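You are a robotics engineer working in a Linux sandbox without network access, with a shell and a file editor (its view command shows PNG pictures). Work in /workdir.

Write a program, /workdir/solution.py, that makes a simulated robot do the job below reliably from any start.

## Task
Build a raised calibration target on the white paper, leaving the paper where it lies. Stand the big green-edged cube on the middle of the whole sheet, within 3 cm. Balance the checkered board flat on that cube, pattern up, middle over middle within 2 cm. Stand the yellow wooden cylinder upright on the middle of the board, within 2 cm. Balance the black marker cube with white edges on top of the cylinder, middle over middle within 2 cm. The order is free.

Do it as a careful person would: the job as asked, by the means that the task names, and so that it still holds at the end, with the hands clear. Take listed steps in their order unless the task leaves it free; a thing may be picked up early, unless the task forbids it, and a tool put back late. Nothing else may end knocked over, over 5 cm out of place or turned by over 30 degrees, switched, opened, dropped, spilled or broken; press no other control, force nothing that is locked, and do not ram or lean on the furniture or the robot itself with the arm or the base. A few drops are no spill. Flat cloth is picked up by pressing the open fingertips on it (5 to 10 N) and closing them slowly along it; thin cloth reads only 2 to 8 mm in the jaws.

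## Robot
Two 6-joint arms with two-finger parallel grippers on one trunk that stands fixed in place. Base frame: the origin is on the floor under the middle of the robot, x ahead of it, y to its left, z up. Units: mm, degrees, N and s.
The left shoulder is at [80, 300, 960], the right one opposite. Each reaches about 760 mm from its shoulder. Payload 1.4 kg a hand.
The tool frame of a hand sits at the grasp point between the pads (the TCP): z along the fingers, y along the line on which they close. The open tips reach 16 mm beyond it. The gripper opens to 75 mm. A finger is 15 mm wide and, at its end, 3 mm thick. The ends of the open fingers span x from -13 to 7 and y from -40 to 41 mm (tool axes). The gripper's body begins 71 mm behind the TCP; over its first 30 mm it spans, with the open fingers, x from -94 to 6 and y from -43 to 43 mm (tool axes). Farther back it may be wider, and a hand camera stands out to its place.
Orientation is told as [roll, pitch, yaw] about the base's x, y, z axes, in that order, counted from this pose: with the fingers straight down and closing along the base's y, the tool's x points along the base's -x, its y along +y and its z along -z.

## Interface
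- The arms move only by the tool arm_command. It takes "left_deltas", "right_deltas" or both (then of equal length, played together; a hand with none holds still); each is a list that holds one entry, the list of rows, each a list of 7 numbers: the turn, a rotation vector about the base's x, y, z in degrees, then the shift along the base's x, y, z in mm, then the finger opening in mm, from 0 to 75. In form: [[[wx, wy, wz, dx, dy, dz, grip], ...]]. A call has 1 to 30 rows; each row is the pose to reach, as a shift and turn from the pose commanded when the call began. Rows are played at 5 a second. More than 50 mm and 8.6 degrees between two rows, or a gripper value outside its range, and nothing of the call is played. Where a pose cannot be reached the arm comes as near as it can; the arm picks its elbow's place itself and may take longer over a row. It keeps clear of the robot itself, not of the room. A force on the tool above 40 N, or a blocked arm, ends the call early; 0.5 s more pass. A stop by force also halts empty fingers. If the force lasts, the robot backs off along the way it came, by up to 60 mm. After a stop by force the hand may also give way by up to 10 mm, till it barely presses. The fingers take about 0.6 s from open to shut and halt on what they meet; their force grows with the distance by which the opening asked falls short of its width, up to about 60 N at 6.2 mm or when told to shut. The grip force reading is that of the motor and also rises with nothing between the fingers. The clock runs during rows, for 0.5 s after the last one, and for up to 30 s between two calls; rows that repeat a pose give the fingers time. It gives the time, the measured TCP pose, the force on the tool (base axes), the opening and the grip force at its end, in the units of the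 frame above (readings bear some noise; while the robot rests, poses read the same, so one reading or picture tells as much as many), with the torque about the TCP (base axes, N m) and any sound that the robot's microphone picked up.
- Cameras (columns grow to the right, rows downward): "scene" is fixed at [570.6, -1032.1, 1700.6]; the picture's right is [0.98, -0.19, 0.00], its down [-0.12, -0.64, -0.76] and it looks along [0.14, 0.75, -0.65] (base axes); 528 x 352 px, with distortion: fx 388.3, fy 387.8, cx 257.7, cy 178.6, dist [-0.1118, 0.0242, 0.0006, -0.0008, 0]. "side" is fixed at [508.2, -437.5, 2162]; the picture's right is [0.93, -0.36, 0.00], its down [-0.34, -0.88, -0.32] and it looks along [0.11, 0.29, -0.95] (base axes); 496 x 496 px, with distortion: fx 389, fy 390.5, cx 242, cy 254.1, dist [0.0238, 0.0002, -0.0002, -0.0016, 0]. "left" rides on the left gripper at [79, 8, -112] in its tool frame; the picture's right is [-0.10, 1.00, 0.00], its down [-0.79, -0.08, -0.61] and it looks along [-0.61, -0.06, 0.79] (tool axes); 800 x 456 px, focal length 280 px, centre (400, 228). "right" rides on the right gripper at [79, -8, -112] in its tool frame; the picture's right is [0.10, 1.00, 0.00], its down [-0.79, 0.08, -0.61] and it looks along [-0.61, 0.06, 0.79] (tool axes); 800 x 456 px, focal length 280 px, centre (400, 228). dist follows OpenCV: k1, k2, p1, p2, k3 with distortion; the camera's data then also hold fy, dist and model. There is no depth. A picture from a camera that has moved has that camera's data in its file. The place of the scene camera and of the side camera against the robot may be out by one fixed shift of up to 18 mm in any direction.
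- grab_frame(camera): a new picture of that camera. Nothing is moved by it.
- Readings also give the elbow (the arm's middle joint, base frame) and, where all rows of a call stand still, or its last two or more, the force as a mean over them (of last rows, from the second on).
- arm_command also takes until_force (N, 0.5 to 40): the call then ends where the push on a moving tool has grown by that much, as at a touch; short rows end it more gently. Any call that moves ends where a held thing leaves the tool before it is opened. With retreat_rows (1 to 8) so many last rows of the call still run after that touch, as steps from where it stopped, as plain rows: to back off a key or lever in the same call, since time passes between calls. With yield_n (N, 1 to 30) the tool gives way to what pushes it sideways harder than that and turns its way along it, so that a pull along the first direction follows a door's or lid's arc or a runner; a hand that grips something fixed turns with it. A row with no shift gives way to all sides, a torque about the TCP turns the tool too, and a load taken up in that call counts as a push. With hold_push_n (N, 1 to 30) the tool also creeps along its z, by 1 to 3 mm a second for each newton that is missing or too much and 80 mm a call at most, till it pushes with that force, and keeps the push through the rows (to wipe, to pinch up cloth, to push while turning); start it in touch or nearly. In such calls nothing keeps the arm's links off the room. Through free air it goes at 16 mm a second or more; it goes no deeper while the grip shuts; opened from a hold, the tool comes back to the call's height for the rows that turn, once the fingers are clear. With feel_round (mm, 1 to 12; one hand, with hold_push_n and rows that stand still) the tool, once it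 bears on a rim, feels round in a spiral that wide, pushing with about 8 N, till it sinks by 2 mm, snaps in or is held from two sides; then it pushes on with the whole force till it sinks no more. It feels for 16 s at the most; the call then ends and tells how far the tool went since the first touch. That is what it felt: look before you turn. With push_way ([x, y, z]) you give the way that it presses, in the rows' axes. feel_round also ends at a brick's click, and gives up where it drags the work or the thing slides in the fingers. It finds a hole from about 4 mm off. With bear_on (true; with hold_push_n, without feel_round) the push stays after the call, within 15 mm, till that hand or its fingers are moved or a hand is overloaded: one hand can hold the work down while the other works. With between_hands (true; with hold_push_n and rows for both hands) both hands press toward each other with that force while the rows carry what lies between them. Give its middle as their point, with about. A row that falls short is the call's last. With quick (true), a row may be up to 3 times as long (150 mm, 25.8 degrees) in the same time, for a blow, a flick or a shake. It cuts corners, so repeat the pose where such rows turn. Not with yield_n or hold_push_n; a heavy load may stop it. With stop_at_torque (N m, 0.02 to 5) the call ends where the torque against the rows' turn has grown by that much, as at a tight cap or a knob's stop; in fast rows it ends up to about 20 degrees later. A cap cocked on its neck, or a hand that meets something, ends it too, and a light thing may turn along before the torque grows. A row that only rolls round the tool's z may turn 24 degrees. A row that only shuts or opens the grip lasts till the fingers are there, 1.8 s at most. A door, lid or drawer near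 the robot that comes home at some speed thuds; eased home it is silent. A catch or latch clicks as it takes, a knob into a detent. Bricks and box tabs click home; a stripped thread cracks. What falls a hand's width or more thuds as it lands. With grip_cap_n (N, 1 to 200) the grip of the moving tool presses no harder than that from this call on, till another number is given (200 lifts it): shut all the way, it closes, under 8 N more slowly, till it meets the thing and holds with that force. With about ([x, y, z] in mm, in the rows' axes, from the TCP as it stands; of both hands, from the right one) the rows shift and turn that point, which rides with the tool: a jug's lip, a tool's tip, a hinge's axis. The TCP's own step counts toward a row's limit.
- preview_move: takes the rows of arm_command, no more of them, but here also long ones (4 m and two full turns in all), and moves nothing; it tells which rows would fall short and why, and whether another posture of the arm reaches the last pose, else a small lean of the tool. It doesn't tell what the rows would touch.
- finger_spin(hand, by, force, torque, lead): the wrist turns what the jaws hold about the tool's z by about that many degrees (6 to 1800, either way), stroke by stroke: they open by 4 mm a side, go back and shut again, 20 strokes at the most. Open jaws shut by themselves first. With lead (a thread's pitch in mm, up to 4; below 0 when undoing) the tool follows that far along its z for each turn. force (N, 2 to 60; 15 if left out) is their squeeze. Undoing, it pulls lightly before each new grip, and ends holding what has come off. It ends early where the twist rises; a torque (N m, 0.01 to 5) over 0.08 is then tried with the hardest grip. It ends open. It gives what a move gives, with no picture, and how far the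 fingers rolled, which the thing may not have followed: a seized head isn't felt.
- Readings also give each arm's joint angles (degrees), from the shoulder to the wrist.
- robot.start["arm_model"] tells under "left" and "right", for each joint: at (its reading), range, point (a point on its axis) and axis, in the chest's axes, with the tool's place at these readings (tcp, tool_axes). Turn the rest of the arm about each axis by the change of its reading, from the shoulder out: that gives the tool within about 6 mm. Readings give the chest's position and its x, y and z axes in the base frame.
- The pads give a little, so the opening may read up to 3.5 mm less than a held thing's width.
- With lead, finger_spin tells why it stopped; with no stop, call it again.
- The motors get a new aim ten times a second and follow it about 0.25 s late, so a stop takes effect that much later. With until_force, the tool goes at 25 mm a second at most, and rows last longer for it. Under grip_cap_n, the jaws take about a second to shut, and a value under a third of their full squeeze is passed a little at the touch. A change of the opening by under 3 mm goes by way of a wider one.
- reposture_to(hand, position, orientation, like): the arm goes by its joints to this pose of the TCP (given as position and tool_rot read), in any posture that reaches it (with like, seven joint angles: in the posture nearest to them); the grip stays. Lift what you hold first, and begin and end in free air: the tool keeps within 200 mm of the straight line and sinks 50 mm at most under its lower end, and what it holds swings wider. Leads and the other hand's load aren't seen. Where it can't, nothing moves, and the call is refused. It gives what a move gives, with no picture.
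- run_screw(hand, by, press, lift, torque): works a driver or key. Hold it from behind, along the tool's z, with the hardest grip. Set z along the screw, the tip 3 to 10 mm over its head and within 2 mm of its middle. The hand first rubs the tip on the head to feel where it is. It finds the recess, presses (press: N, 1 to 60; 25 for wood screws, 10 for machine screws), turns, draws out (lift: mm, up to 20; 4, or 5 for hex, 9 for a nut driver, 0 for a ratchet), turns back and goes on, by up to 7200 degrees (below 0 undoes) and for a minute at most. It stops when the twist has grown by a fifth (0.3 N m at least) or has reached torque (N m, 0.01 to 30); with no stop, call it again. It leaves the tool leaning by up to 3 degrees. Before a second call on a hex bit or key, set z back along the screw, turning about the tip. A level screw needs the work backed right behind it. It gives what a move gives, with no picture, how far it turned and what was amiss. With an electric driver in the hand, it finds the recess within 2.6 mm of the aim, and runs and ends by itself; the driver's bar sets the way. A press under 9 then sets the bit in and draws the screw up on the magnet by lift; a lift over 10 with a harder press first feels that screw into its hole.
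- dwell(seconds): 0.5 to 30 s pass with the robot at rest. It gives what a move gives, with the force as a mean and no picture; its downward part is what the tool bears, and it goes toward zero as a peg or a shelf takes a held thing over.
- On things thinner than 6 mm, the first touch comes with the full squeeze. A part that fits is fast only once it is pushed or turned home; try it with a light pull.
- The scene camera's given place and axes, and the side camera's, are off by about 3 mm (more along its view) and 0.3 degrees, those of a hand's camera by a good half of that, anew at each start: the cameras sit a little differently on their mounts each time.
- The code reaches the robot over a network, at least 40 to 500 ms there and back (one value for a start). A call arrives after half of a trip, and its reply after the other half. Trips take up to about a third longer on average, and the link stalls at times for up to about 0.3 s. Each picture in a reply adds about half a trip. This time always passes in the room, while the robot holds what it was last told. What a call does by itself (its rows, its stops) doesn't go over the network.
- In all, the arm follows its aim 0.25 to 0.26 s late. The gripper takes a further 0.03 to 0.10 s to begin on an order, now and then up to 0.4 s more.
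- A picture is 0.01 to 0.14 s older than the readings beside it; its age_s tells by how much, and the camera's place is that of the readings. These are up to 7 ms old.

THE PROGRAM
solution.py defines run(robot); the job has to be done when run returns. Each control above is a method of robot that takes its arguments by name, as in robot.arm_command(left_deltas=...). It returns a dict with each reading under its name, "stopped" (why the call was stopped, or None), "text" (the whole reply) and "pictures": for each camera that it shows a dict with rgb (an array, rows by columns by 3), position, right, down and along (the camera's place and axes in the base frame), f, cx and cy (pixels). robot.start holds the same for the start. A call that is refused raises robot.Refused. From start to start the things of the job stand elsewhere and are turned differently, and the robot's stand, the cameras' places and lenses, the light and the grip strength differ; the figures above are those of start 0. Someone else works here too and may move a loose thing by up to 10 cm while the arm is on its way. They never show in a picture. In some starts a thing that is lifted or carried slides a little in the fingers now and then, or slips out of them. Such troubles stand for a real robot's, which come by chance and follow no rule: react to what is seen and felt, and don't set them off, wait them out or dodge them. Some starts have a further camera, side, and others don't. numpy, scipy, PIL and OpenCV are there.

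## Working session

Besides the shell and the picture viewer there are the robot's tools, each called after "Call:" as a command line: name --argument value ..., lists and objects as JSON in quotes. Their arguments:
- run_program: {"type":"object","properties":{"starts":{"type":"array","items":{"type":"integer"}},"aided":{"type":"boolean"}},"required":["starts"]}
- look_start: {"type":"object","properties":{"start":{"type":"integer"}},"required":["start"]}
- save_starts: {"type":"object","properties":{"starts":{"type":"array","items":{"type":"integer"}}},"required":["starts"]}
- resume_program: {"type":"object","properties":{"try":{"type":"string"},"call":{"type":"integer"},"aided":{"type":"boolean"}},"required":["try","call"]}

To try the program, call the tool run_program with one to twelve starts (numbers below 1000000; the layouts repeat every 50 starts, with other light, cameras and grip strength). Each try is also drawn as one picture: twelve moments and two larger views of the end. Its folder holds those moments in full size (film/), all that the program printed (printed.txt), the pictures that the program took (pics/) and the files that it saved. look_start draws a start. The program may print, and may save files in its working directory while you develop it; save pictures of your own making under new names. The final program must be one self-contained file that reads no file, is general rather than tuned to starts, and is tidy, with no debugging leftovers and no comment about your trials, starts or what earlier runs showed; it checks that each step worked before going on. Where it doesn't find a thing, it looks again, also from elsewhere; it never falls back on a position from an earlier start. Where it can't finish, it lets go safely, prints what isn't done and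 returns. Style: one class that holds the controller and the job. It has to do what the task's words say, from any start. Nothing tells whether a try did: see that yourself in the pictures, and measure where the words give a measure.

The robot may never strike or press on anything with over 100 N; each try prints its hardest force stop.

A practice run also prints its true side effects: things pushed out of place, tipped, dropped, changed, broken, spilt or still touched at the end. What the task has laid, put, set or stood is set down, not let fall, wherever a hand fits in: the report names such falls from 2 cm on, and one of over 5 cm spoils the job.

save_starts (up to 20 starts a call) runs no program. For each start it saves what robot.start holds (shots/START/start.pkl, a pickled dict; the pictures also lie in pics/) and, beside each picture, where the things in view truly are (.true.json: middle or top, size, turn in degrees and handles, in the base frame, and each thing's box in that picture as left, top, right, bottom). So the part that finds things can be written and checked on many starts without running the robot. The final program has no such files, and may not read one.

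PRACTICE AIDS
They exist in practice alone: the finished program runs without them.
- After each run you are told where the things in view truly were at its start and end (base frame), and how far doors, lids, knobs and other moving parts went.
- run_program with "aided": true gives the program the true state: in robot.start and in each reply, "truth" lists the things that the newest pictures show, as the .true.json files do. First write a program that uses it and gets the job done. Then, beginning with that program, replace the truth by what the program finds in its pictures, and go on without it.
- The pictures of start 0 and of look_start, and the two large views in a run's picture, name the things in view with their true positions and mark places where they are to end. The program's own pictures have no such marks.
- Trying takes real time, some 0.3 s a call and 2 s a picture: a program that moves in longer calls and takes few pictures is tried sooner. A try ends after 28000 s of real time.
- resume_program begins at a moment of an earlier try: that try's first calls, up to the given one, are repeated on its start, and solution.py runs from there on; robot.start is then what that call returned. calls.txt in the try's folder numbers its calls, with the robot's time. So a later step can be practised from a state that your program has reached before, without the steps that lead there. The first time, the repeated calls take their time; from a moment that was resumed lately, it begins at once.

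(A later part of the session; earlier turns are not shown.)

Call:
run_program --starts '[1,2,5,7]' --aided true

```text
start 1: the program ran to its end; ended at 544 s after 238 calls; force stops 0; side effects: none; picture: runs/009_start1/film.png
truly, at the start (base frame, mm): test cube middle [600.0, 204.0, 890.0], turned 48.0 degrees; workbench top top [764.0, -80.0, 860.0], turned -90.0 degrees; calibration board middle [481.0, -282.0, 869.0], turned -90.0 degrees; wooden cylinder middle [666.0, -239.0, 895.0], turned 23.0 degrees; marker cube middle [413.0, 80.0, 885.0], turned -168.0 degrees; test cube middle [664.0, -400.0, 880.0], turned -90.0 degrees; paper sheet middle [630.0, -30.0, 860.0], its own corners [[527.0, 113.0, 860.0], [517.0, -166.0, 861.0], [733.0, -173.0, 860.0], [743.0, 106.0, 861.0]], 100% lying open
truly, at the end (base frame, mm): test cube middle [616.0, -19.0, 890.0], turned -56.0 degrees; workbench top top [764.0, -80.0, 860.0], turned -90.0 degrees; calibration board middle [617.0, -19.0, 929.0], turned -97.0 degrees; wooden cylinder middle [614.0, -21.0, 973.0], turned 9.0 degrees; marker cube middle [620.0, -20.0, 1033.0], turned -107.0 degrees; test cube middle [664.0, -400.0, 880.0], turned -90.0 degrees
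[ 0.  0. 10.]
[215 495s]    travel l miss [ 0.6  1.1  1.6  0.1  0.  -0. ] F [3. 2. 2.] w 75.0 at [ 304.  506. 1031.] el 104
[216 496s]    fingers r 75.0 74.5 0.0
[217 502s]    travel r miss [0.4 1.  0.8 0.1 0.2 0. ] F [0. 0. 3.] w 74.5 at [ 547.  -27. 1058.] el 95
[218 502s] look64 r  mar[0.5 4.9 0.2] cyl[2.1 4.9 0.1]
[219 505s]    glide r miss [-1.   1.9 -1.9 -0.2  0.  -0.2] F [-4. -3. -0.] w 74.5 at [ 556.  -26. 1055.] el 94
[220 507s]    glide r miss [ 0.6 -3.3 -1.  -0.   0.1  0.3] F [-5. -3. -0.] w 74.5 at [ 604.  -20. 1043.] el 83
[221 509s]    glide r miss [ 0.7 -0.5 -1.5  0.1  0.3 -0. ] F [-4. -4. -2.] w 74.5 at [ 604.  -20. 1043.] el 82
[222 509s] look65 r  mar[-0.1  4.9  0.2] cyl[2.6 5.  0. ]
[223 512s]    fingers r 0 49.4 58.5
[224 515s]    glide r miss [ 0.3 -1.8 -1.6  0.1 -0.2 -0.4] F [ 1.  0. -4.] w 49.4 at [ 606.  -20. 1073.] el 76
[225 517s]    travel r miss [-0.4 -0.6  2.   0.1 -0.1  0.1] F [-6. -4. -3.] w 49.4 at [ 618.  -16. 1072.] el 67
[226 517s] look66 r  mar[-1.6  5.1  3.3] cyl[2.7 5.1 0. ] grip[ 1.9 -0.1 -0.5 -0.5  0.2 -0.2]
[227 520s]    glide r miss [ 0.4  0.6  1.9  0.2 -0.1  0. ] F [-5. -4. -2.] w 49.4 at [ 619.  -16. 1053.] el 63
[228 520s] look67 r  mar[-2.1  5.1  1.2] cyl[2.7 5.1 0. ] grip[-0.3 -0.1  0.2  0.  -0.4  0. ]
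[229 524s]    glide r miss [ 0.1  0.2 -0.2 -0.1  0.  -0.1] F [-6. -6. -2.] w 49.4 at [ 619.  -16. 1053.] el 52
[230 524s] look68 r  mar[-2.4  6.   0.2] cyl[2.7 5.  0. ] grip[ 0.1  0.1 -0.1 -0.2  0.1 -0.1]
[231 527s]    glide r miss [ 1.5 -0.5  3.   0.5 -0.5 -0.1] F [7. 4. 1.] w 49.4 at [ 619.  -17. 1042.] el 55
[232 529s]    unload r miss [ 0.3  0.7  1.8  0.2 -0.6 -0.1] F [-1. -1. -0.] w 49.4 at [ 619.  -17. 1042.] el 55
[233 531s]    fingers r 75.0 74.6 0.1
[234 534s]    glide r miss [ 0.4  1.5 -3.3  0.1  0.3  0.1] F [5. 5. 1.] w 74.6 at [ 561.   -1. 1055.] el 65
[235 534s] look69 r  mar[-1.9  5.3  0.1] cyl[ 2.9  4.9 -0. ]
[236 539s]    travel r miss [-1.6  0.4 -2.5 -0.2  0.3 -0.1] F [4. 4. 3.] w 74.6 at [ 524.  -54. 1106.] el 68
[237 539s] look70 r  boa[-1.3  4.9  0.5] mar[-0.4  4.6  0.2] cyl[2.8 5.2 0. ]
[238 544s]    travel r miss [ 0.2 -1.   1.6 -0.2  0.   0.2] F [ 3. -0.  2.] w 74.6 at [ 311. -508. 1038.] el 104
Done: the green cube is 1 mm from the middle of the paper.
Done: the checkered board is 1 mm from the middle of the green cube.
Done: the cylinder is 2 mm from the middle of the checkered board.
Done: the marker cube is 3 mm from the middle of the cylinder.
[238 544s] END offsets [1.3 0.6 2.1 2.8]

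start 2: the program ran to its end; ended at 509 s after 258 calls; force stops 0; side effects: none; picture: runs/009_start2/film.png
truly, at the start (base frame, mm): test cube middle [483.0, 290.0, 890.0], turned 101.0 degrees; workbench top top [764.0, -30.0, 860.0], turned -90.0 degrees; calibration board middle [481.0, -319.0, 869.0], turned -90.0 degrees; wooden cylinder middle [653.0, -178.0, 895.0], turned 151.0 degrees; marker cube middle [479.0, 11.0, 885.0], turned -169.0 degrees; test cube middle [667.0, -350.0, 880.0], turned -90.0 degrees; paper sheet middle [630.0, 20.0, 860.0], its own corners [[527.0, 163.0, 860.0], [517.0, -116.0, 861.0], [733.0, -123.0, 860.0], [743.0, 156.0, 861.0]], 100% lying open
truly, at the end (base frame, mm): test cube middle [633.0, 18.0, 890.0], turned 48.0 degrees; workbench top top [764.0, -30.0, 860.0], turned -90.0 degrees; calibration board middle [634.0, 20.0, 929.0], turned -89.0 degrees; wooden cylinder middle [627.0, 18.0, 973.0], turned -17.0 degrees; marker cube middle [627.0, 17.0, 1033.0], turned -148.0 degrees; test cube middle [667.0, -350.0, 880.0], turned -90.0 degrees
] F [-8. -1. -3.] w 51.8 at [ 541.  137. 1041.] el 61
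[239 468s] look69 l  pap[-5.6  1.2  0.6] boa[-4.7  0.5  0.5] gre[-4.3  1.6  0.3] mar[-3.6  1.5  1. ]t3/4 cyl[-5.9  4.4  0.4] grip[-0.7  0.   0.9 -0.2  0.3 -0.1] edge 373.0
[240 472s]    travel l miss [ 3.5  0.9 -2.5  0.1  0.1 -0.4] F [2. 2. 2.] w 51.8 at [ 303.  511. 1037.] el 105
[241 475s]    travel r miss [ 1.8 -1.6  0.3 -0.1 -0.1 -0. ] F [-7. -5. -2.] w 49.2 at [ 621.   21. 1071.] el 31
[242 475s] look70 r  cyl[-4.1  3.   0.4] grip[0. 0. 0. 0. 0. 0.]
[243 479s]    travel l miss [ 2.  -0.4 -8.4  0.6  1.  -0.2] F [-1.  1. -2.] w 51.8 at [ 408.  120. 1175.] el 78
[244 479s] look71 l  boa[-4.7  0.5  0.5] cyl[-3.   0.2  0.5] blu[-4.4 -1.7 -0.1] grip[0. 0. 0. 0. 0. 0.]
[245 482s]    glide r miss [ 1.4  0.1 -3.2 -0.2 -0.2 -0.1] F [5. 4. 2.] w 49.2 at [ 624.   16. 1051.] el 43
[246 484s]    glide r miss [ 0.5 -0.5 -1.4  0.1 -0.  -0.2] F [-0. -1. -3.] w 49.2 at [ 624.   16. 1051.] el 43
[247 484s] look72 r  boa[-4.7  0.5  0.7] cyl[-4.2  0.4  0.1] grip[0. 0. 0. 0. 0. 0.]
[248 486s]    travel l miss [ 1.9 -0.1 -3.4  0.   0.4 -0.6] F [ 1.  1. -3.] w 51.8 at [ 298.   78. 1183.] el 78
[249 486s] look73 l  pap[-5.6  1.2  0.7] boa[-4.7  0.6  0.6] gre[-4.2  1.7  0.3] mar[-3.5  0.5  0.5]t1/1 cyl[-3.2  0.3  0.2] blu[-4.5 -1.3 -0. ] grip[-0.8 -2.5 -0.3  1.4 -1.3 -0.8]
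[250 490s]    glide r miss [ 0.6 -0.8  0.3  0.1 -0.2 -0.1] F [-3. -1. -0.] w 49.2 at [ 623.   19. 1038.] el 43
[251 492s]    unload r miss [-0.3  1.4 -0.2  0.   0.1  0.1] F [-1. -0.  1.] w 49.2 at [ 623.   19. 1038.] el 42
[252 494s]    fingers r 75.0 74.6 0.0
[253 497s]    glide r miss [ 0.9 -1.4 -5.2 -0.4  0.5 -0.3] F [5. 4. 3.] w 74.6 at [ 577.   -9. 1062.] el 61
[254 497s] look74 r  boa[-5.4  2.   0.5] mar[-5.   1.9  0.3] cyl[-2.9  2.3  0.3]
[255 500s]    travel r miss [ 0.   0.3  2.5  0.  -0.9 -0.2] F [3. 1. 3.] w 74.6 at [ 503.  -87. 1123.] el 71
[256 500s] look75 r  boa[-5.4  2.   0.5] mar[-4.8  1.9  0.4] cyl[-2.8  2.7  0.4] edge 374.0
[257 504s]    travel l miss [ 2.3 -0.2 -1.3  0.3  0.3 -0.6] F [1. 1. 2.] w 51.8 at [ 303.  512. 1037.] el 105
[258 509s]    travel r miss [ 2.5 -1.1 -2.3 -0.1  0.2  0.4] F [ 3. -1.  1.] w 74.6 at [ 310. -500. 1027.] el 105
Done: the green cube is 1 mm from the middle of the paper.
Done: the checkered board is 1 mm from the middle of the green cube.
Done: the cylinder is 5 mm from the middle of the checkered board.
Done: the marker cube is 3 mm from the middle of the cylinder.
[258 509s] END offsets [1.5 1.  4.6 2.6]

start 5: the program ran to its end; ended at 559 s after 275 calls; force stops 0; side effects: none; picture: runs/009_start5/film.png
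truly, at the start (base frame, mm): test cube middle [500.0, 190.0, 890.0], turned 19.0 degrees; workbench top top [714.0, -80.0, 860.0], turned -90.0 degrees; calibration board middle [387.0, -173.0, 869.0], turned -90.0 degrees; wooden cylinder middle [757.0, -225.0, 895.0], turned 161.0 degrees; marker cube middle [398.0, 104.0, 885.0], turned 91.0 degrees; test cube middle [664.0, -425.0, 880.0], turned -90.0 degrees; paper sheet middle [580.0, -30.0, 860.0], its own corners [[477.0, 113.0, 860.0], [467.0, -166.0, 861.0], [683.0, -173.0, 860.0], [693.0, 106.0, 861.0]], 100% lying open
truly, at the end (base frame, mm): test cube middle [576.0, -31.0, 890.0], turned 65.0 degrees; workbench top top [714.0, -80.0, 860.0], turned -90.0 degrees; calibration board middle [574.0, -29.0, 929.0], turned -2.0 degrees; wooden cylinder middle [571.0, -32.0, 973.0], turned 142.0 degrees; marker cube middle [575.0, -30.0, 1033.0], turned 48.0 degrees; test cube middle [664.0, -425.0, 880.0], turned -90.0 degrees
    glide r miss [ 0.1 -0.3  0.2 -0.2 -0.  -0.2] F [-3.  0.  1.] w 75.0 at [390. -84. 888.] el 145
[254 519s] look79 r  mar[ 7.  -0.4  0. ]
[255 522s]    fingers r 0 49.4 55.3
[256 524s]    glide r miss [ 0.   0.1  1.3  0.2 -0.4 -0.1] F [ 0.  1. -4.] w 49.4 at [392. -82. 920.] el 142
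[257 531s]    travel r miss [ 0.1  1.5  1.3  0.2 -0.3  0.1] F [6. 3. 2.] w 49.4 at [ 580.  -33. 1067.] el 58
[258 531s] look80 r  mar[ 7.3 -3.   0.4]t0/1 cyl[ 8.  -1.7 -0.2] grip[ 3.6  0.4 -1.8 -0.   0.7 -0.3]
[259 533s]    glide r miss [ 0.  -0.5  0.3  0.  -0.2  0.1] F [ 3.  0. -1.] w 49.4 at [ 583.  -31. 1049.] el 67
[260 533s] look81 r  mar[ 6.8 -2.7  5.9] cyl[ 8.  -1.4 -0.3] grip[-0.2 -0.  -0.1  0.1 -0.2  0.1]
[261 535s]    glide r miss [ 0.3  0.3  0.3  0.1 -0.2 -0. ] F [-2. -0. -1.] w 49.4 at [ 583.  -30. 1049.] el 63
[262 535s] look82 r  mar[ 7.3 -3.   5.1]t0/1 cyl[ 8.2 -1.3 -0.3] grip[-0.1 -0.1 -0.   0.2 -0.1  0.1]
[263 538s]    glide r miss [-0.2 -0.4  0.8  0.1 -0.3 -0. ] F [-6. -3. -3.] w 49.4 at [ 582.  -29. 1049.] el 57
[264 538s] look83 r  mar[ 6.7 -4.   3.2]t0/1 cyl[ 8.2 -1.1 -0.3] grip[ 0.1 -0.   0.   0.1  0.3  0.1]
[265 540s]    glide r miss [-0.   0.6  1.5  0.1 -0.1  0.2] F [5. 2. 1.] w 49.4 at [ 583.  -30. 1049.] el 62
[266 542s]    glide r miss [ 0.7  0.7  5.   0.5 -0.9 -0.2] F [ 2. -0. -0.] w 49.4 at [ 583.  -30. 1037.] el 66
[267 544s]    unload r miss [ 1.8 -0.7  3.9  0.3 -0.8  0. ] F [-3. -1. -1.] w 49.4 at [ 583.  -30. 1037.] el 66
[268 546s]    unload r miss [ 1.   1.   3.8  0.1 -0.4 -0.2] F [-3. -2.  0.] w 49.4 at [ 583.  -30. 1037.] el 65
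[269 548s]    unload r miss [ 2.2  0.   4.   0.1 -0.9  0.1] F [4. 1. 4.] w 49.4 at [ 583.  -30. 1037.] el 66
[270 550s]    fingers r 75.0 74.6 0.1
[271 552s]    glide r miss [-0.1  0.4 -0.3 -0.3 -0.  -0.1] F [4. 2. 1.] w 74.6 at [ 548.  -70. 1063.] el 76
[272 552s] look84 r  boa[9.2 0.2 0.1] mar[ 7.7 -0.2  0.2] cyl[ 8.9  1.3 -0.3]
[273 555s]    travel r miss [ 0.2  0.4  2.2  0.1 -0.4  0.2] F [3. 1. 2.] w 74.6 at [ 428. -101. 1100.] el 107
[274 555s] look85 r  boa[9.2 0.  0.1] mar[7.9 0.9 0.2] cyl[ 8.9  1.7 -0.2]
[275 559s]    travel r miss [-0.6  0.6  1.8 -0.6 -0.3  0.1] F [ 1. -0. -2.] w 74.6 at [ 309. -519. 1044.] el 105
Done: the green cube is 3 mm from the middle of the paper.
Done: the checkered board is 1 mm from the middle of the green cube.
Done: the cylinder is 4 mm from the middle of the checkered board.
Done: the marker cube is 3 mm from the middle of the cylinder.
[275 559s] END offsets [2.8 1.3 3.6 3.3]

start 7: the program ran to its end; ended at 532 s after 219 calls; force stops 0; side effects: none; picture: runs/009_start7/film.png
truly, at the start (base frame, mm): test cube middle [558.0, 283.0, 890.0], turned -120.0 degrees; workbench top top [864.0, 70.0, 860.0], turned -90.0 degrees; calibration board middle [583.0, -249.0, 869.0], turned -90.0 degrees; wooden cylinder middle [737.0, -51.0, 895.0], turned -26.0 degrees; marker cube middle [566.0, 170.0, 885.0], turned -40.0 degrees; test cube middle [775.0, -250.0, 880.0], turned -90.0 degrees; paper sheet middle [730.0, 120.0, 860.0], its own corners [[627.0, 263.0, 860.0], [617.0, -16.0, 861.0], [833.0, -23.0, 860.0], [843.0, 256.0, 861.0]], 100% lying open
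truly, at the end (base frame, mm): test cube middle [722.0, 122.0, 890.0], turned -118.0 degrees; workbench top top [864.0, 70.0, 860.0], turned -90.0 degrees; calibration board middle [722.0, 123.0, 929.0], turned -2.0 degrees; wooden cylinder middle [615.0, -80.0, 895.0], turned -53.0 degrees; marker cube middle [566.0, 170.0, 885.0], turned -40.0 degrees
-8.8 -2.  -0.1] cyl[-7.4 -4.  -0.2] edge 468.6
[202 487s] PLAN cylinder direct left ease 1.05 pitch 63 heading 0 offsets [11.   1.1  inf  inf] grip [ 0.  0. 20.]
[203 490s]    fingers l 75.0 75.0 0.1
[204 494s]    travel l miss [ -8.5  -1.6 -17.8   0.1   0.1  -0.1] F [-4.  4.  2.] w 75.0 at [554. -84. 941.] el 66
[205 494s] look53 l  pap[-9.2 -2.1  0.6] gre[-9.7 -3.1  0.6] cyl[-7.4 -4.  -0.2] blu[-7.  -5.4 -0.1]
[206 497s]    glide l miss [ -4.6   1.5 -18.2   0.1   0.3   0.2] F [-5.  6. -0.] w 75.0 at [563. -84. 937.] el 63
Setback: the left hand is held up.
[207 502s]    travel l miss [ -7.2   0.2 -21.8   0.2   0.4   0.1] F [ 7. -0.  2.] w 75.0 at [ 605.  218. 1040.] el 53
[208 502s] look54 l  pap[-9.1 -2.1  0.6] boa[-9.5 -3.   0.3] gre[-9.7 -3.1  0.6] mar[-8.8 -1.9 -0.1] cyl[-7.5 -4.  -0.2] edge 469.5
[208 502s] PLAN cylinder direct left ease 1.05 pitch 63 heading 0 offsets [11.   1.1  inf  inf] grip [ 0.  0. 20.]
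[209 504s]    fingers l 75.0 75.0 0.0
[210 509s]    travel l miss [ -7.8  -2.9 -17.4  -0.3  -0.2  -0.2] F [ 0. -0.  3.] w 75.0 at [554. -84. 941.] el 66
[211 509s] look55 l  pap[-9.1 -2.1  0.6] gre[-9.7 -3.1  0.6] cyl[-7.5 -3.9 -0.2] blu[-6.9 -5.4 -0.1]
[212 512s]    glide l miss [ -4.7   3.4 -17.4   0.3   0.1   0.5] F [-6.  6.  0.] w 75.0 at [563. -84. 937.] el 64
Setback: the left hand is held up.
[213 516s]    travel l miss [ -7.2  -0.7 -21.3   0.2   0.5  -0.1] F [ 8. -3.  3.] w 75.0 at [ 622.  113. 1016.] el 52
[214 516s] look56 l  pap[-9.1 -2.1  0.6] boa[-9.5 -3.   0.3] gre[-9.7 -3.   0.6] cyl[-7.5 -4.  -0.2] blu[-6.8 -5.5 -0.1]
[214 516s] PLAN cylinder direct left ease 1.05 pitch 63 heading 0 offsets [11.   1.1  inf  inf] grip [ 0.  0. 20.]
[215 518s]    fingers l 75.0 75.0 0.1
[216 522s]    travel l miss [ -7.1  -3.6 -18.6   0.2   0.3  -0.2] F [ 1. -0.  2.] w 75.0 at [554. -84. 941.] el 65
[217 522s] look57 l  pap[-9.1 -2.1  0.6] gre[-9.7 -3.   0.6] cyl[-7.5 -3.9 -0.2] blu[-6.8 -5.5 -0.1]
[218 525s]    glide l miss [ -4.1   4.3 -15.7   0.1   0.1   0.2] F [-5.  5.  0.] w 75.0 at [563. -84. 937.] el 64
Setback: the left hand is held up.
[219 532s]    travel l miss [ -7.9   0.8 -18.4   0.1   0.2  -0. ] F [3. 2. 1.] w 75.0 at [ 303.  506. 1034.] el 110
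Done: the green cube is 11 mm from the middle of the paper.
Done: the checkered board is 1 mm from the middle of the green cube.
Not done: the cylinder is not stacked on the checkered board.
Not done: the marker cube is not stacked on the cylinder.
[219 532s] END offsets [11.1  1.   inf  inf]
```

```bash
cd /workdir; for s in 1 2 5 7; do echo == $s; grep -n -E "PLAN|Setback|TROUBLE" runs/009_start$s/printed.txt | cut -c1-250; done; head -3 runs/009_start1/printed.txt | cut -c1-600; grep -n "grab\|\['" runs/009_start1/printed.txt | head -3
```

```text
== 1
24:[24 54s] PLAN green direct left ease 1.06 pitch 47 heading -41 offsets [inf inf inf inf] grip [0. 0. 3.]
36:Setback: the green cube cannot be set down as it is held.
37:Setback: the green cube cannot be set down as it is held.
38:Setback: the green cube cannot be set down as it is held.
48:[44 100s] PLAN green direct left ease 1.06 pitch 47 heading 30 offsets [inf inf inf inf] grip [0. 0. 3.]
66:Setback: the green cube cannot be set down as it is held.
68:Setback: the green cube cannot be set down as it is held.
70:Setback: the green cube cannot be set down as it is held.
83:[75 170s] PLAN green direct left ease 1.04 pitch 55 heading 29 offsets [inf inf inf inf] grip [0. 0. 3.]
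104:[95 212s] PLAN board pull right ease 1.04 pitch 15 heading 0 offsets [1.2 inf inf inf] grip 
116:[106 242s] PLAN board direct left ease 0.99 pitch 82 heading -75 offsets [1.4 inf inf inf] grip [-59. -39.   0.]
145:[135 310s] PLAN cylinder direct right ease 1.09 pitch 52 heading 48 offsets [1.4 0.6 inf inf] grip [0. 0. 8.]
155:Setback: the cylinder is not where it was.
159:[148 342s] PLAN cylinder direct right ease 1.10 pitch 52 heading 40 offsets [1.2 0.6 inf inf] grip [ 0.  0. 20.]
178:[166 383s] PLAN marker direct right ease 1.08 pitch 76 heading 12 offsets [1.2 0.6 2.8 inf] grip [ 0.  0. 10.]
203:[190 434s] PLAN marker direct left ease 1.09 pitch 76 heading -42 offsets [ 1.3  0.6 12.6 14.3] grip [ 0.  0. 10.]
228:[214 489s] PLAN marker direct right ease 1.10 pitch 75 heading 6 offsets [ 1.3  0.6  2.3 11.4] grip [ 0.  0. 10.]
== 2
26:[26 49s] PLAN green direct left ease 1.06 pitch 43 heading 10 offsets [inf inf inf inf] grip [0. 0. 3.]
38:Setback: the green cube cannot be set down as it is held.
39:Setback: the green cube cannot be set down as it is held.
40:Setback: the green cube cannot be set down as it is held.
50:[46 89s] PLAN green direct left ease 1.06 pitch 43 heading 29 offsets [inf inf inf inf] grip [0. 0. 3.]
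61:Setback: the green cube cannot be set down as it is held.
62:Setback: the green cube cannot be set down as it is held.
63:Setback: the green cube cannot be set down as it is held.
73:[65 124s] PLAN green direct left ease 1.09 pitch 47 heading 0 offsets [inf inf inf inf] grip [ 0.  0. 13.]
94:[85 158s] PLAN board pull right ease 1.04 pitch 9 heading 0 offsets [1.7 inf inf inf] grip 
113:[103 202s] PLAN board direct left ease 0.90 pitch 76 heading -74 offsets [1.7 inf inf inf] grip [-59. -39.   0.]
137:[127 253s] PLAN cylinder direct right ease 1.07 pitch 55 heading -39 offsets [1.5 0.6 inf inf] grip [0. 0. 8.]
148:[139 282s] TROUBLE time_s: 281.5
169:Setback: the right hand stopped (stopped in row 15 (right hand): the held thing left the tool; the commanded pose is now the measured one).
175:[144 290s] PLAN cylinder direct right ease 0.70 pitch 10 heading 73 offsets [1.5 1.2 inf inf] grip [-7.9  0.  13.4]
179:[147 299s] PLAN cylinder direct right ease 0.77 pitch 6 heading 65 offsets [1.5 1.2 inf inf] grip [-8.   0.  12.8]
218:[186 373s] PLAN cylinder direct right ease 1.14 pitch 67 heading 31 offsets [ 1.5  0.9 14.5  inf] grip [ 0.  0. 20.]
246:[213 421s] PLAN marker direct right ease 1.05 pitch 64 heading 10 offsets [1.5 0.8 1.7 inf] grip [0. 0. 3.]
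270:Setback: the cylinder is not where it was.
== 5
24:[24 45s] PLAN green direct left ease 1.06 pitch 39 heading -70 offsets [inf inf inf inf] grip [0. 0. 3.]
34:Setback: the green cube is not where it was.
36:[34 67s] PLAN green direct left ease 1.09 pitch 39 heading -70 offsets [inf inf inf inf] grip [ 0.  0. 13.]
55:[52 101s] PLAN board pull right ease 1.04 pitch 9 heading 0 offsets [4.5 inf inf inf] grip 
67:[63 125s] PLAN board direct left ease 0.90 pitch 69 heading -74 offsets [4.1 inf inf inf] grip [-59. -39.   0.]
92:[88 176s] PLAN cylinder direct right ease 0.76 pitch 63 heading 7 offsets [ 4.  1. inf inf] grip [-7.2  0.  15.5]
93:Setback: no free way for the left hand.
98:[92 184s] PLAN cylinder direct right ease 0.76 pitch 63 heading 15 offsets [3.8 0.6 inf inf] grip [-7.2  0.  15.5]
108:Setback: the cylinder is not where it was.
112:[105 212s] PLAN cylinder direct right ease 0.76 pitch 63 heading 15 offsets [3.8 1.  inf inf] grip [-7.2  0.  15.5]
122:Setback: the cylinder is not where it was.
126:[117 236s] PLAN cylinder direct right ease 0.77 pitch 63 heading 15 offsets [3.8 1.1 inf inf] grip [-7.2  0.  15.5]
136:Setback: the cylinder is not where it was.
140:[129 259s] PLAN cylinder direct right ease 0.77 pitch 63 heading 15 offsets [3.6 0.9 inf inf] grip [-7.2  0.  15.5]
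150:Setback: the cylinder is not where it was.
154:[141 283s] PLAN cylinder direct right ease 0.78 pitch 63 heading 15 offsets [3.6 0.9 inf inf] grip [-7.2  0.  15.5]
164:Setback: the cylinder is not where it was.
168:[153 307s] PLAN cylinder direct right ease 0.78 pitch 63 heading 15 offsets [3.5 0.9 inf inf] grip [-7.2  0.  15.5]
178:Setback: the cylinder is not where it was.
182:[165 331s] PLAN cylinder direct right ease 0.79 pitch 63 heading 15 offsets [3.4 0.8 inf inf] grip [-7.2  0.  15.5]
206:[188 372s] PLAN marker direct right ease 1.05 pitch 51 heading 91 offsets [3.5 0.9 5.  inf] grip [0. 0. 3.]
217:Setback: the marker cube cannot be set down as it is held.
223:Setback: the marker cube cannot be set down as it is held.
227:Setback: the marker cube cannot be set down as it is held.
240:[218 441s] PLAN marker direct right ease 1.07 pitch 51 heading 0 offsets [3.  1.3 7.7 inf] grip [ 0.  0. 10.]
251:Setback: the marker cube cannot be set down as it is held.
255:Setback: the marker cube cannot be set down as it is held.
261:Setback: the marker cube cannot be set down as it is held.
274:[248 511s] PLAN marker direct right ease 1.05 pitch 59 heading 30 offsets [2.8 1.4 5.8 inf] grip [0. 0. 3.]
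== 7
24:[24 56s] PLAN green direct left ease 1.03 pitch 59 heading -29 offsets [inf inf inf inf] grip [ 0.  0. 13.]
42:[42 99s] TROUBLE time_s: 98.9
65:Setback: the left hand stopped (left hand out of reach, approached as far as the arm can).
68:Setback: the green cube has left the fingers.
72:[47 111s] PLAN board pull right ease 1.04 pitch 33 heading 0 offsets [9.6 inf inf inf] grip 
89:[63 152s] PLAN board direct left ease 0.91 pitch 82 heading -89 offsets [10.2  inf  inf  inf] grip [-59. -39.   0.]
95:Setback: the left hand is held up.
99:[72 180s] PLAN board direct left ease 0.91 pitch 83 heading -89 offsets [9.8 inf inf inf] grip [-59. -39.   0.]
104:Setback: the left hand is held up.
108:[80 203s] PLAN board direct left ease 0.78 pitch 69 heading -59 offsets [9.6 inf inf inf] grip [-59. -39.   0.]
158:[130 319s] PLAN cylinder relay right ease 1.04 pitch 63 heading 23 offsets [9.8 2.2 inf inf] grip [ 0.  0. 20.]
180:[151 367s] PLAN cylinder direct left ease 1.04 pitch 63 heading 0 offsets [10.4  1.8  inf  inf] grip [ 0.  0. 20.]
186:Setback: the left hand is held up.
189:[158 389s] PLAN cylinder direct left ease 1.05 pitch 63 heading 0 offsets [10.5  1.7  inf  inf] grip [ 0.  0. 20.]
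194:Setback: the left hand is held up.
197:[164 402s] PLAN cylinder direct left ease 1.05 pitch 63 heading 0 offsets [10.6  1.7  inf  inf] grip [ 0.  0. 20.]
202:Setback: the left hand is held up.
205:[170 417s] PLAN cylinder direct left ease 1.05 pitch 63 heading 0 offsets [10.7  1.3  inf  inf] grip [ 0.  0. 20.]
210:Setback: the left hand is held up.
213:[176 430s] PLAN cylinder direct left ease 1.05 pitch 63 heading 0 offsets [10.8  1.3  inf  inf] grip [ 0.  0. 20.]
218:Setback: the left hand is held up.
221:[182 444s] PLAN cylinder direct left ease 1.05 pitch 63 heading 0 offsets [10.8  1.2  inf  inf] grip [ 0.  0. 20.]
226:Setback: the left hand is held up.
231:[190 460s] PLAN cylinder direct left ease 1.05 pitch 63 heading 0 offsets [10.9  1.1  inf  inf] grip [ 0.  0. 20.]
236:Setback: the left hand is held up.
239:[196 473s] PLAN cylinder direct left ease 1.05 pitch 63 heading 0 offsets [10.9  1.1  inf  inf] grip [ 0.  0. 20.]
244:Setback: the left hand is held up.
247:[202 487s] PLAN cylinder direct left ease 1.05 pitch 63 heading 0 offsets [11.   1.1  inf  inf] grip [ 0.  0. 20.]
252:Setback: the left hand is held up.
255:[208 502s] PLAN cylinder direct left ease 1.05 pitch 63 heading 0 offsets [11.   1.1  inf  inf] grip [ 0.  0. 20.]
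260:Setback: the left hand is held up.
263:[214 516s] PLAN cylinder direct left ease 1.05 pitch 63 heading 0 offsets [11.   1.1  inf  inf] grip [ 0.  0. 20.]
268:Setback: the left hand is held up.
[1 2s]    glide l miss [-0.3  0.   0.2 -0.  -0.   0. ] F [-6. -1. -3.] w 75.1 at [398. 299. 997.] el 70
[3 8s]    glide r miss [-1.5 -0.4  0.1 -0.   0.1 -0. ] F [-2. -0. -0.] w 74.9 at [ 398. -300.  995.] el 70
[5 15s]    travel l miss [ 1.2  0.2 -1.4  0.   0.   0.5] F [0. 1. 0.] w 75.1 at [466. 273. 984.] el 57
4:['stopped', 'text', 'taken', 'truth', 'pictures']
```

View /workdir/runs/009_start1/film.png

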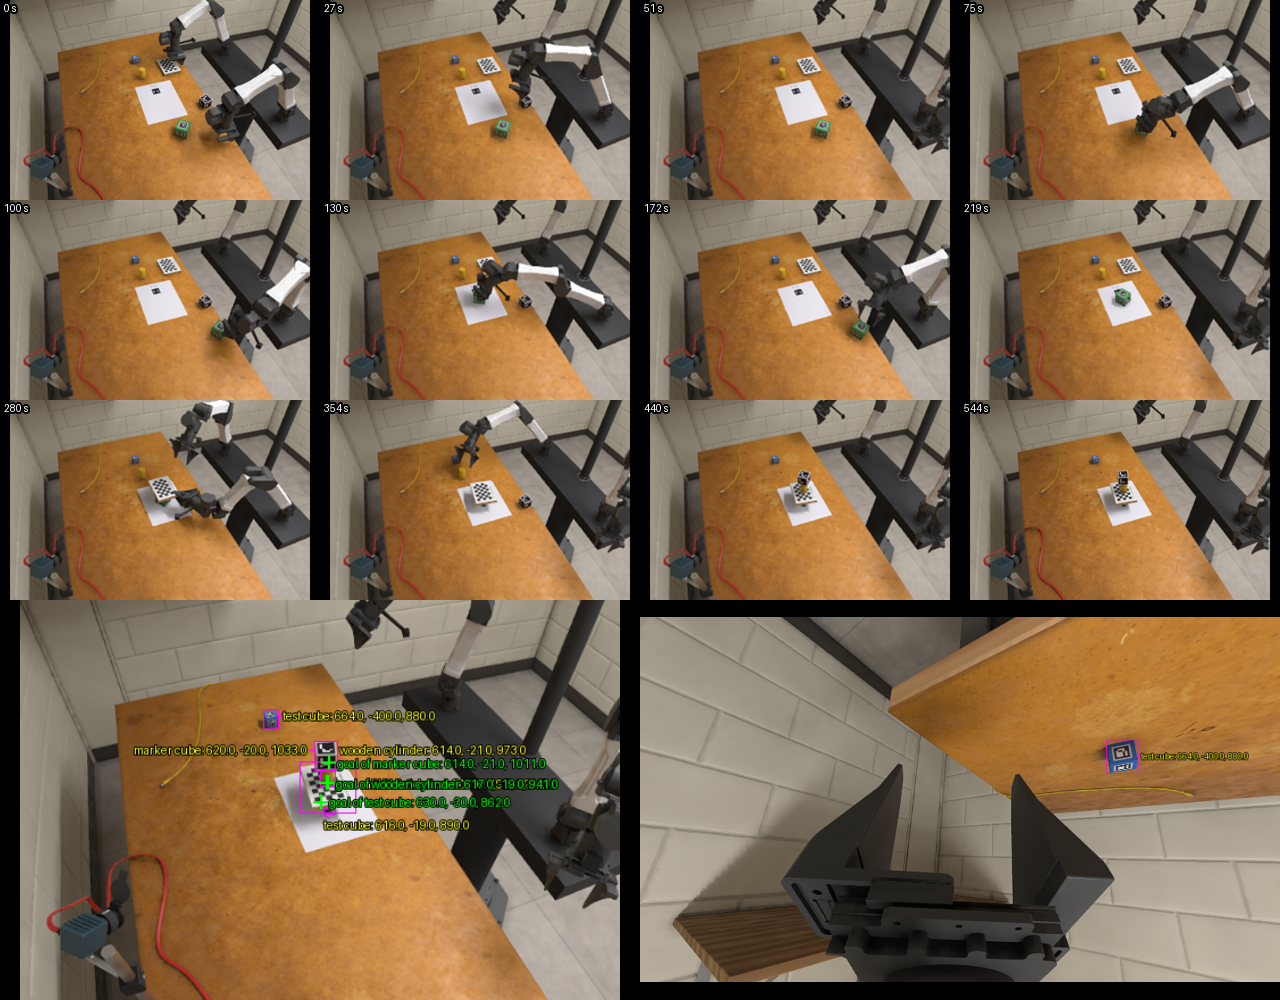

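```bash
cd /workdir; sed -n 4,104p runs/009_start1/printed.txt | cut -c1-200 | grep -v "glide\|fingers" 
```

```text
['stopped', 'text', 'taken', 'truth', 'pictures']
[6 15s] look0 l  pap[15.  12.7  0.3] gre[-1.9  9.8  0. ] mar[ 7.4 -3.3  0. ] cyl[33.2 11.  -0. ]
[7 19s]    travel l miss [ 1.2 -1.7 -0.2 -0.2 -0.1 -0.2] F [-0.  0.  1.] w 75.1 at [ 533.  250. 1020.] el 45
[8 19s] look1 l  pap[-4.4  1.3  0.3] gre[-5.   2.5 -0. ] cyl[-2.6 -2.7 -0. ]
[9 23s]    travel l miss [ 0.4  0.4 -3.   0.3  0.5  0.1] F [ 8. -4.  4.] w 75.1 at [ 498.   90. 1020.] el 38
[10 23s] look2 l  pap[-5.1  1.7  0.3] boa[-4.9 -0.1  0.1] gre[-5.6  2.2 -0.1] blu[-2.4 -2.  -0. ]
[11 27s]    travel l miss [ 0.8  0.5 -1.8 -0.2  0.2  0.3] F [ 6. -2.  3.] w 75.1 at [439.  88. 981.] el 62
[12 27s] look3 l  pap[-5.   2.8  0.3] boa[-4.5  1.1  0.1] gre[-5.9  3.  -0.1] mar[-5.8  2.1  0.1]
[13 32s]    travel l miss [-0.6  0.6  0.6  0.2  0.3  0. ] F [3. 1. 3.] w 75.1 at [ 302.  507. 1032.] el 104
[14 36s]    travel r miss [-1.7  0.4  0.3 -0.1  0.2 -0. ] F [-10.  -3.  -5.] w 74.9 at [ 466. -273.  984.] el 57
[15 36s] look4 r  pap[-1.6  4.4  0.2] boa[-0.8  3.2  0.1] gre[-2.9  4.5 -0.1] cyl[-0.2  4.1  0. ]
[16 39s]    travel r miss [ 2.  -0.4  0.2  0.1  0.2 -0. ] F [-6. -1. -3.] w 74.9 at [ 533. -250. 1020.] el 41
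[17 39s] look5 r  pap[-1.4  4.9  0.3] boa[-0.3  3.2  0.2] gre[-3.2  4.9 -0.1] cyl[0.6 4.6 0. ] blu[ 3.   3.2 -0.1]
[18 42s]    travel r miss [-0.8  0.5 -4.7 -0.2  0.6 -0.1] F [-4. -2. -2.] w 74.9 at [ 498.  -89. 1020.] el 35
[19 42s] look6 r  pap[-1.9  5.1  0.3] gre[-3.8  5.1 -0.1] mar[-3.1  3.4  0.1] cyl[ 0.5  4.8 -0.1]
[20 46s]    travel r miss [ 0.1 -0.2 -2.5 -0.   0.1  0.3] F [5. 3. 2.] w 74.9 at [439. -88. 981.] el 61
[21 46s] look7 r  pap[-2.   5.1  0.3] boa[-0.6  3.3  0.2] mar[-3.3  3.5  0.1] cyl[ 0.4  4.8 -0.1]
[22 50s]    travel r miss [-0.9 -0.4 -0.1 -0.   0.1  0. ] F [ 4. -2.  2.] w 74.9 at [ 309. -507. 1038.] el 105
[23 54s]    travel r miss [-2.6  0.1  1.8  0.   0.3 -0.2] F [-4. -1. -1.] w 74.9 at [ 393. -271.  985.] el 73
[24 54s] look8 r  pap[-2.2  5.3  0.3] boa[-0.7  3.6  0.2] gre[-4.2  5.4 -0.1] mar[-3.4  3.7  0.1] edge 377.8
[24 54s] PLAN green direct left ease 1.06 pitch 47 heading -41 offsets [inf inf inf inf] grip [0. 0. 3.]
[25 58s]    travel r miss [-0.8 -0.1 -0.1 -0.1 -0.   0.1] F [ 3. -2.  2.] w 74.9 at [ 310. -508. 1039.] el 105
[27 63s]    travel l miss [-0.2 -0.3  0.8 -0.2  0.   0.1] F [-3.  1. -0.] w 75.1 at [562. 239. 933.] el 92
[28 63s] look9 l  pap[-2.   5.1  0.3] gre[-4.   5.2 -0.1] mar[-3.2  3.5  0.1]
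[31 69s] look10 l  pap[-2.   5.2  0.3] gre[-4.1  5.2 -0.1]
[34 79s]    travel l miss [-0.6 -0.7  0.2 -0.2 -0.2 -0. ] F [-6.  4. -3.] w 59.5 at [628. -25. 924.] el 35
[35 79s] look11 l  pap[-1.8  5.3  0.3] gre[-2.   5.4  0.7] cyl[ 1.2  4.9 -0.1] blu[ 3.6  3.4 -0.1] grip[ 2.  -0.2 -2.1  0.5 -1.4 -0.1]
Setback: the green cube cannot be set down as it is held.
Setback: the green cube cannot be set down as it is held.
Setback: the green cube cannot be set down as it is held.
[36 85s]    travel l miss [-0.8  0.   0.6  0.1  0.1  0. ] F [ 4.  0. -0.] w 59.5 at [431. 274. 923.] el 129
[37 85s] look12 l  pap[-1.9  5.3  0.3] gre[-4.8  5.1  1.5]t0/2 mar[-3.1  3.7  0.1] grip[-0.2  0.1 -0.3 -0.6 -0.7 -0.3] edge 376.4
[39 90s] look13 l  gre[-5.5  5.4  1.6]t0/2 grip[-0.  -0.  -0.1  0.1 -0.1  0. ]
[41 95s]    unload l miss [ 1.3 -1.1  2.9 -0.6 -0.4  0.1] F [1. 1. 5.] w 59.5 at [430. 272. 891.] el 118
[44 100s] look14 l  pap[-2.2  4.8  0.3] gre[-5.7  4.6  0. ] edge 373.6
[44 100s] PLAN green direct left ease 1.06 pitch 47 heading 30 offsets [inf inf inf inf] grip [0. 0. 3.]
[46 108s]    travel l miss [ 0.7 -0.4  0.9 -0.1  0.1 -0.2] F [0. 0. 2.] w 75.1 at [391. 252. 933.] el 130
[47 108s] look15 l  pap[-2.3  5.3  0.3] gre[-5.6  4.4  0. ] mar[-3.5  3.6  0. ]
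[52 117s] look16 l  pap[-2.3  5.5  0.3] gre[-5.6  4.5  0.1]
[55 128s]    travel l miss [-0.2  1.3  0.4 -0.2 -0.1  0. ] F [-8.  6. -2.] w 59.5 at [627. -24. 923.] el 37
[56 128s] look17 l  pap[-2.3  5.3  0.3] boa[-0.6  3.3  0.1] gre[-2.4  5.7  1. ] cyl[ 0.6  4.6 -0.2] blu[ 2.6  3.3 -0. ] grip[-1.1  0.2 -1.4  0.  -2.1  0.3]
[61 136s] look18 l  pap[-2.2  5.3  0.3] boa[-0.4  3.2  0.1] gre[-2.1  5.7  1.2]t1/1 cyl[ 0.8  4.4 -0.2] blu[2.7 3.1 0. ] grip[-0.1  0.  -0.3 -0.  -0.3 -0. ]
Setback: the green cube cannot be set down as it is held.
Setback: the green cube cannot be set down as it is held.
Setback: the green cube cannot be set down as it is held.
[65 152s]    travel l miss [-0.3 -0.3  0.5  0.  -0.1 -0.1] F [ 3. -1. -0.] w 59.5 at [424. 275. 920.] el 133
[66 152s] look19 l  pap[-2.9  6.2  0.3] gre[-5.9  4.3  0.9]t0/2 mar[-3.5  3.7  0. ] cyl[ 0.9  4.4 -0.2] grip[ 0.   0.1 -0.2 -0.3 -0.5 -0.2]
[68 155s] look20 l  pap[-2.3  5.9  0.3] gre[-6.4  4.6  1.2]t0/2 mar[-3.6  3.8  0. ] cyl[ 0.8  4.4 -0.3] grip[-0.  -0.  -0.1 -0.  -0.1 -0. ]
[70 159s] look21 l  pap[-2.4  5.9  0.3] gre[-6.   3.3  1.8]t0/3 grip[-0.  -0.  -0.1 -0.  -0.2  0. ]
[72 164s]    unload l miss [ 2.9  0.1  3.2  0.1 -0.6  0.3] F [-2.  1.  2.] w 59.5 at [424. 275. 889.] el 130
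[75 170s] look22 l  pap[-3.   6.2  0.3] gre[-5.1  4.3 -0. ] mar[-3.9  3.7  0.1]
[75 170s] PLAN green direct left ease 1.04 pitch 55 heading 29 offsets [inf inf inf inf] grip [0. 0. 3.]
[77 174s]    travel l miss [ 0.1 -1.   1.9 -0.2 -0.2 -0. ] F [ 3. -1.  1.] w 74.6 at [384. 251. 927.] el 139
[78 174s] look23 l  pap[-3.1  6.2  0.3] gre[-5.2  4.3 -0. ] mar[-3.9  3.7  0.1]
[81 179s] look24 l  gre[-5.1  4.7 -0. ]
[84 191s]    travel l miss [ 0.6  0.5 -0.2 -0.1  0.1  0.2] F [-11.   4.  -2.] w 59.4 at [612. -10. 922.] el 38
[85 191s] look25 l  pap[-3.2  6.   0.3] gre[-3.1  5.2  1.6]t3/1 grip[ 1.6 -0.3 -1.9  0.6 -3.4  0.1]
[87 194s] look26 l  pap[-3.3  6.   0.4] gre[-3.1  5.   2.1]t0/4 grip[-0.1  0.1 -0.2 -0.1 -0.4 -0.1]
[90 200s] look27 l  pap[-3.3  5.9  0.4] gre[-3.2  5.5  1.7]t0/4 grip[ 0.1 -0.1  0.   0.2  0.1  0.1]
[92 207s]    unload l miss [ 0.1 -1.7  2.  -0.2 -0.2 -0.2] F [-7.  3.  0.] w 59.4 at [614. -13. 891.] el 56
[95 212s] look28 l  pap[-3.2  5.8  0.5] gre[-2.9  5.6  0.6]
[95 212s] PLAN board pull right ease 1.04 pitch 15 heading 0 offsets [1.2 inf inf inf] grip 
```

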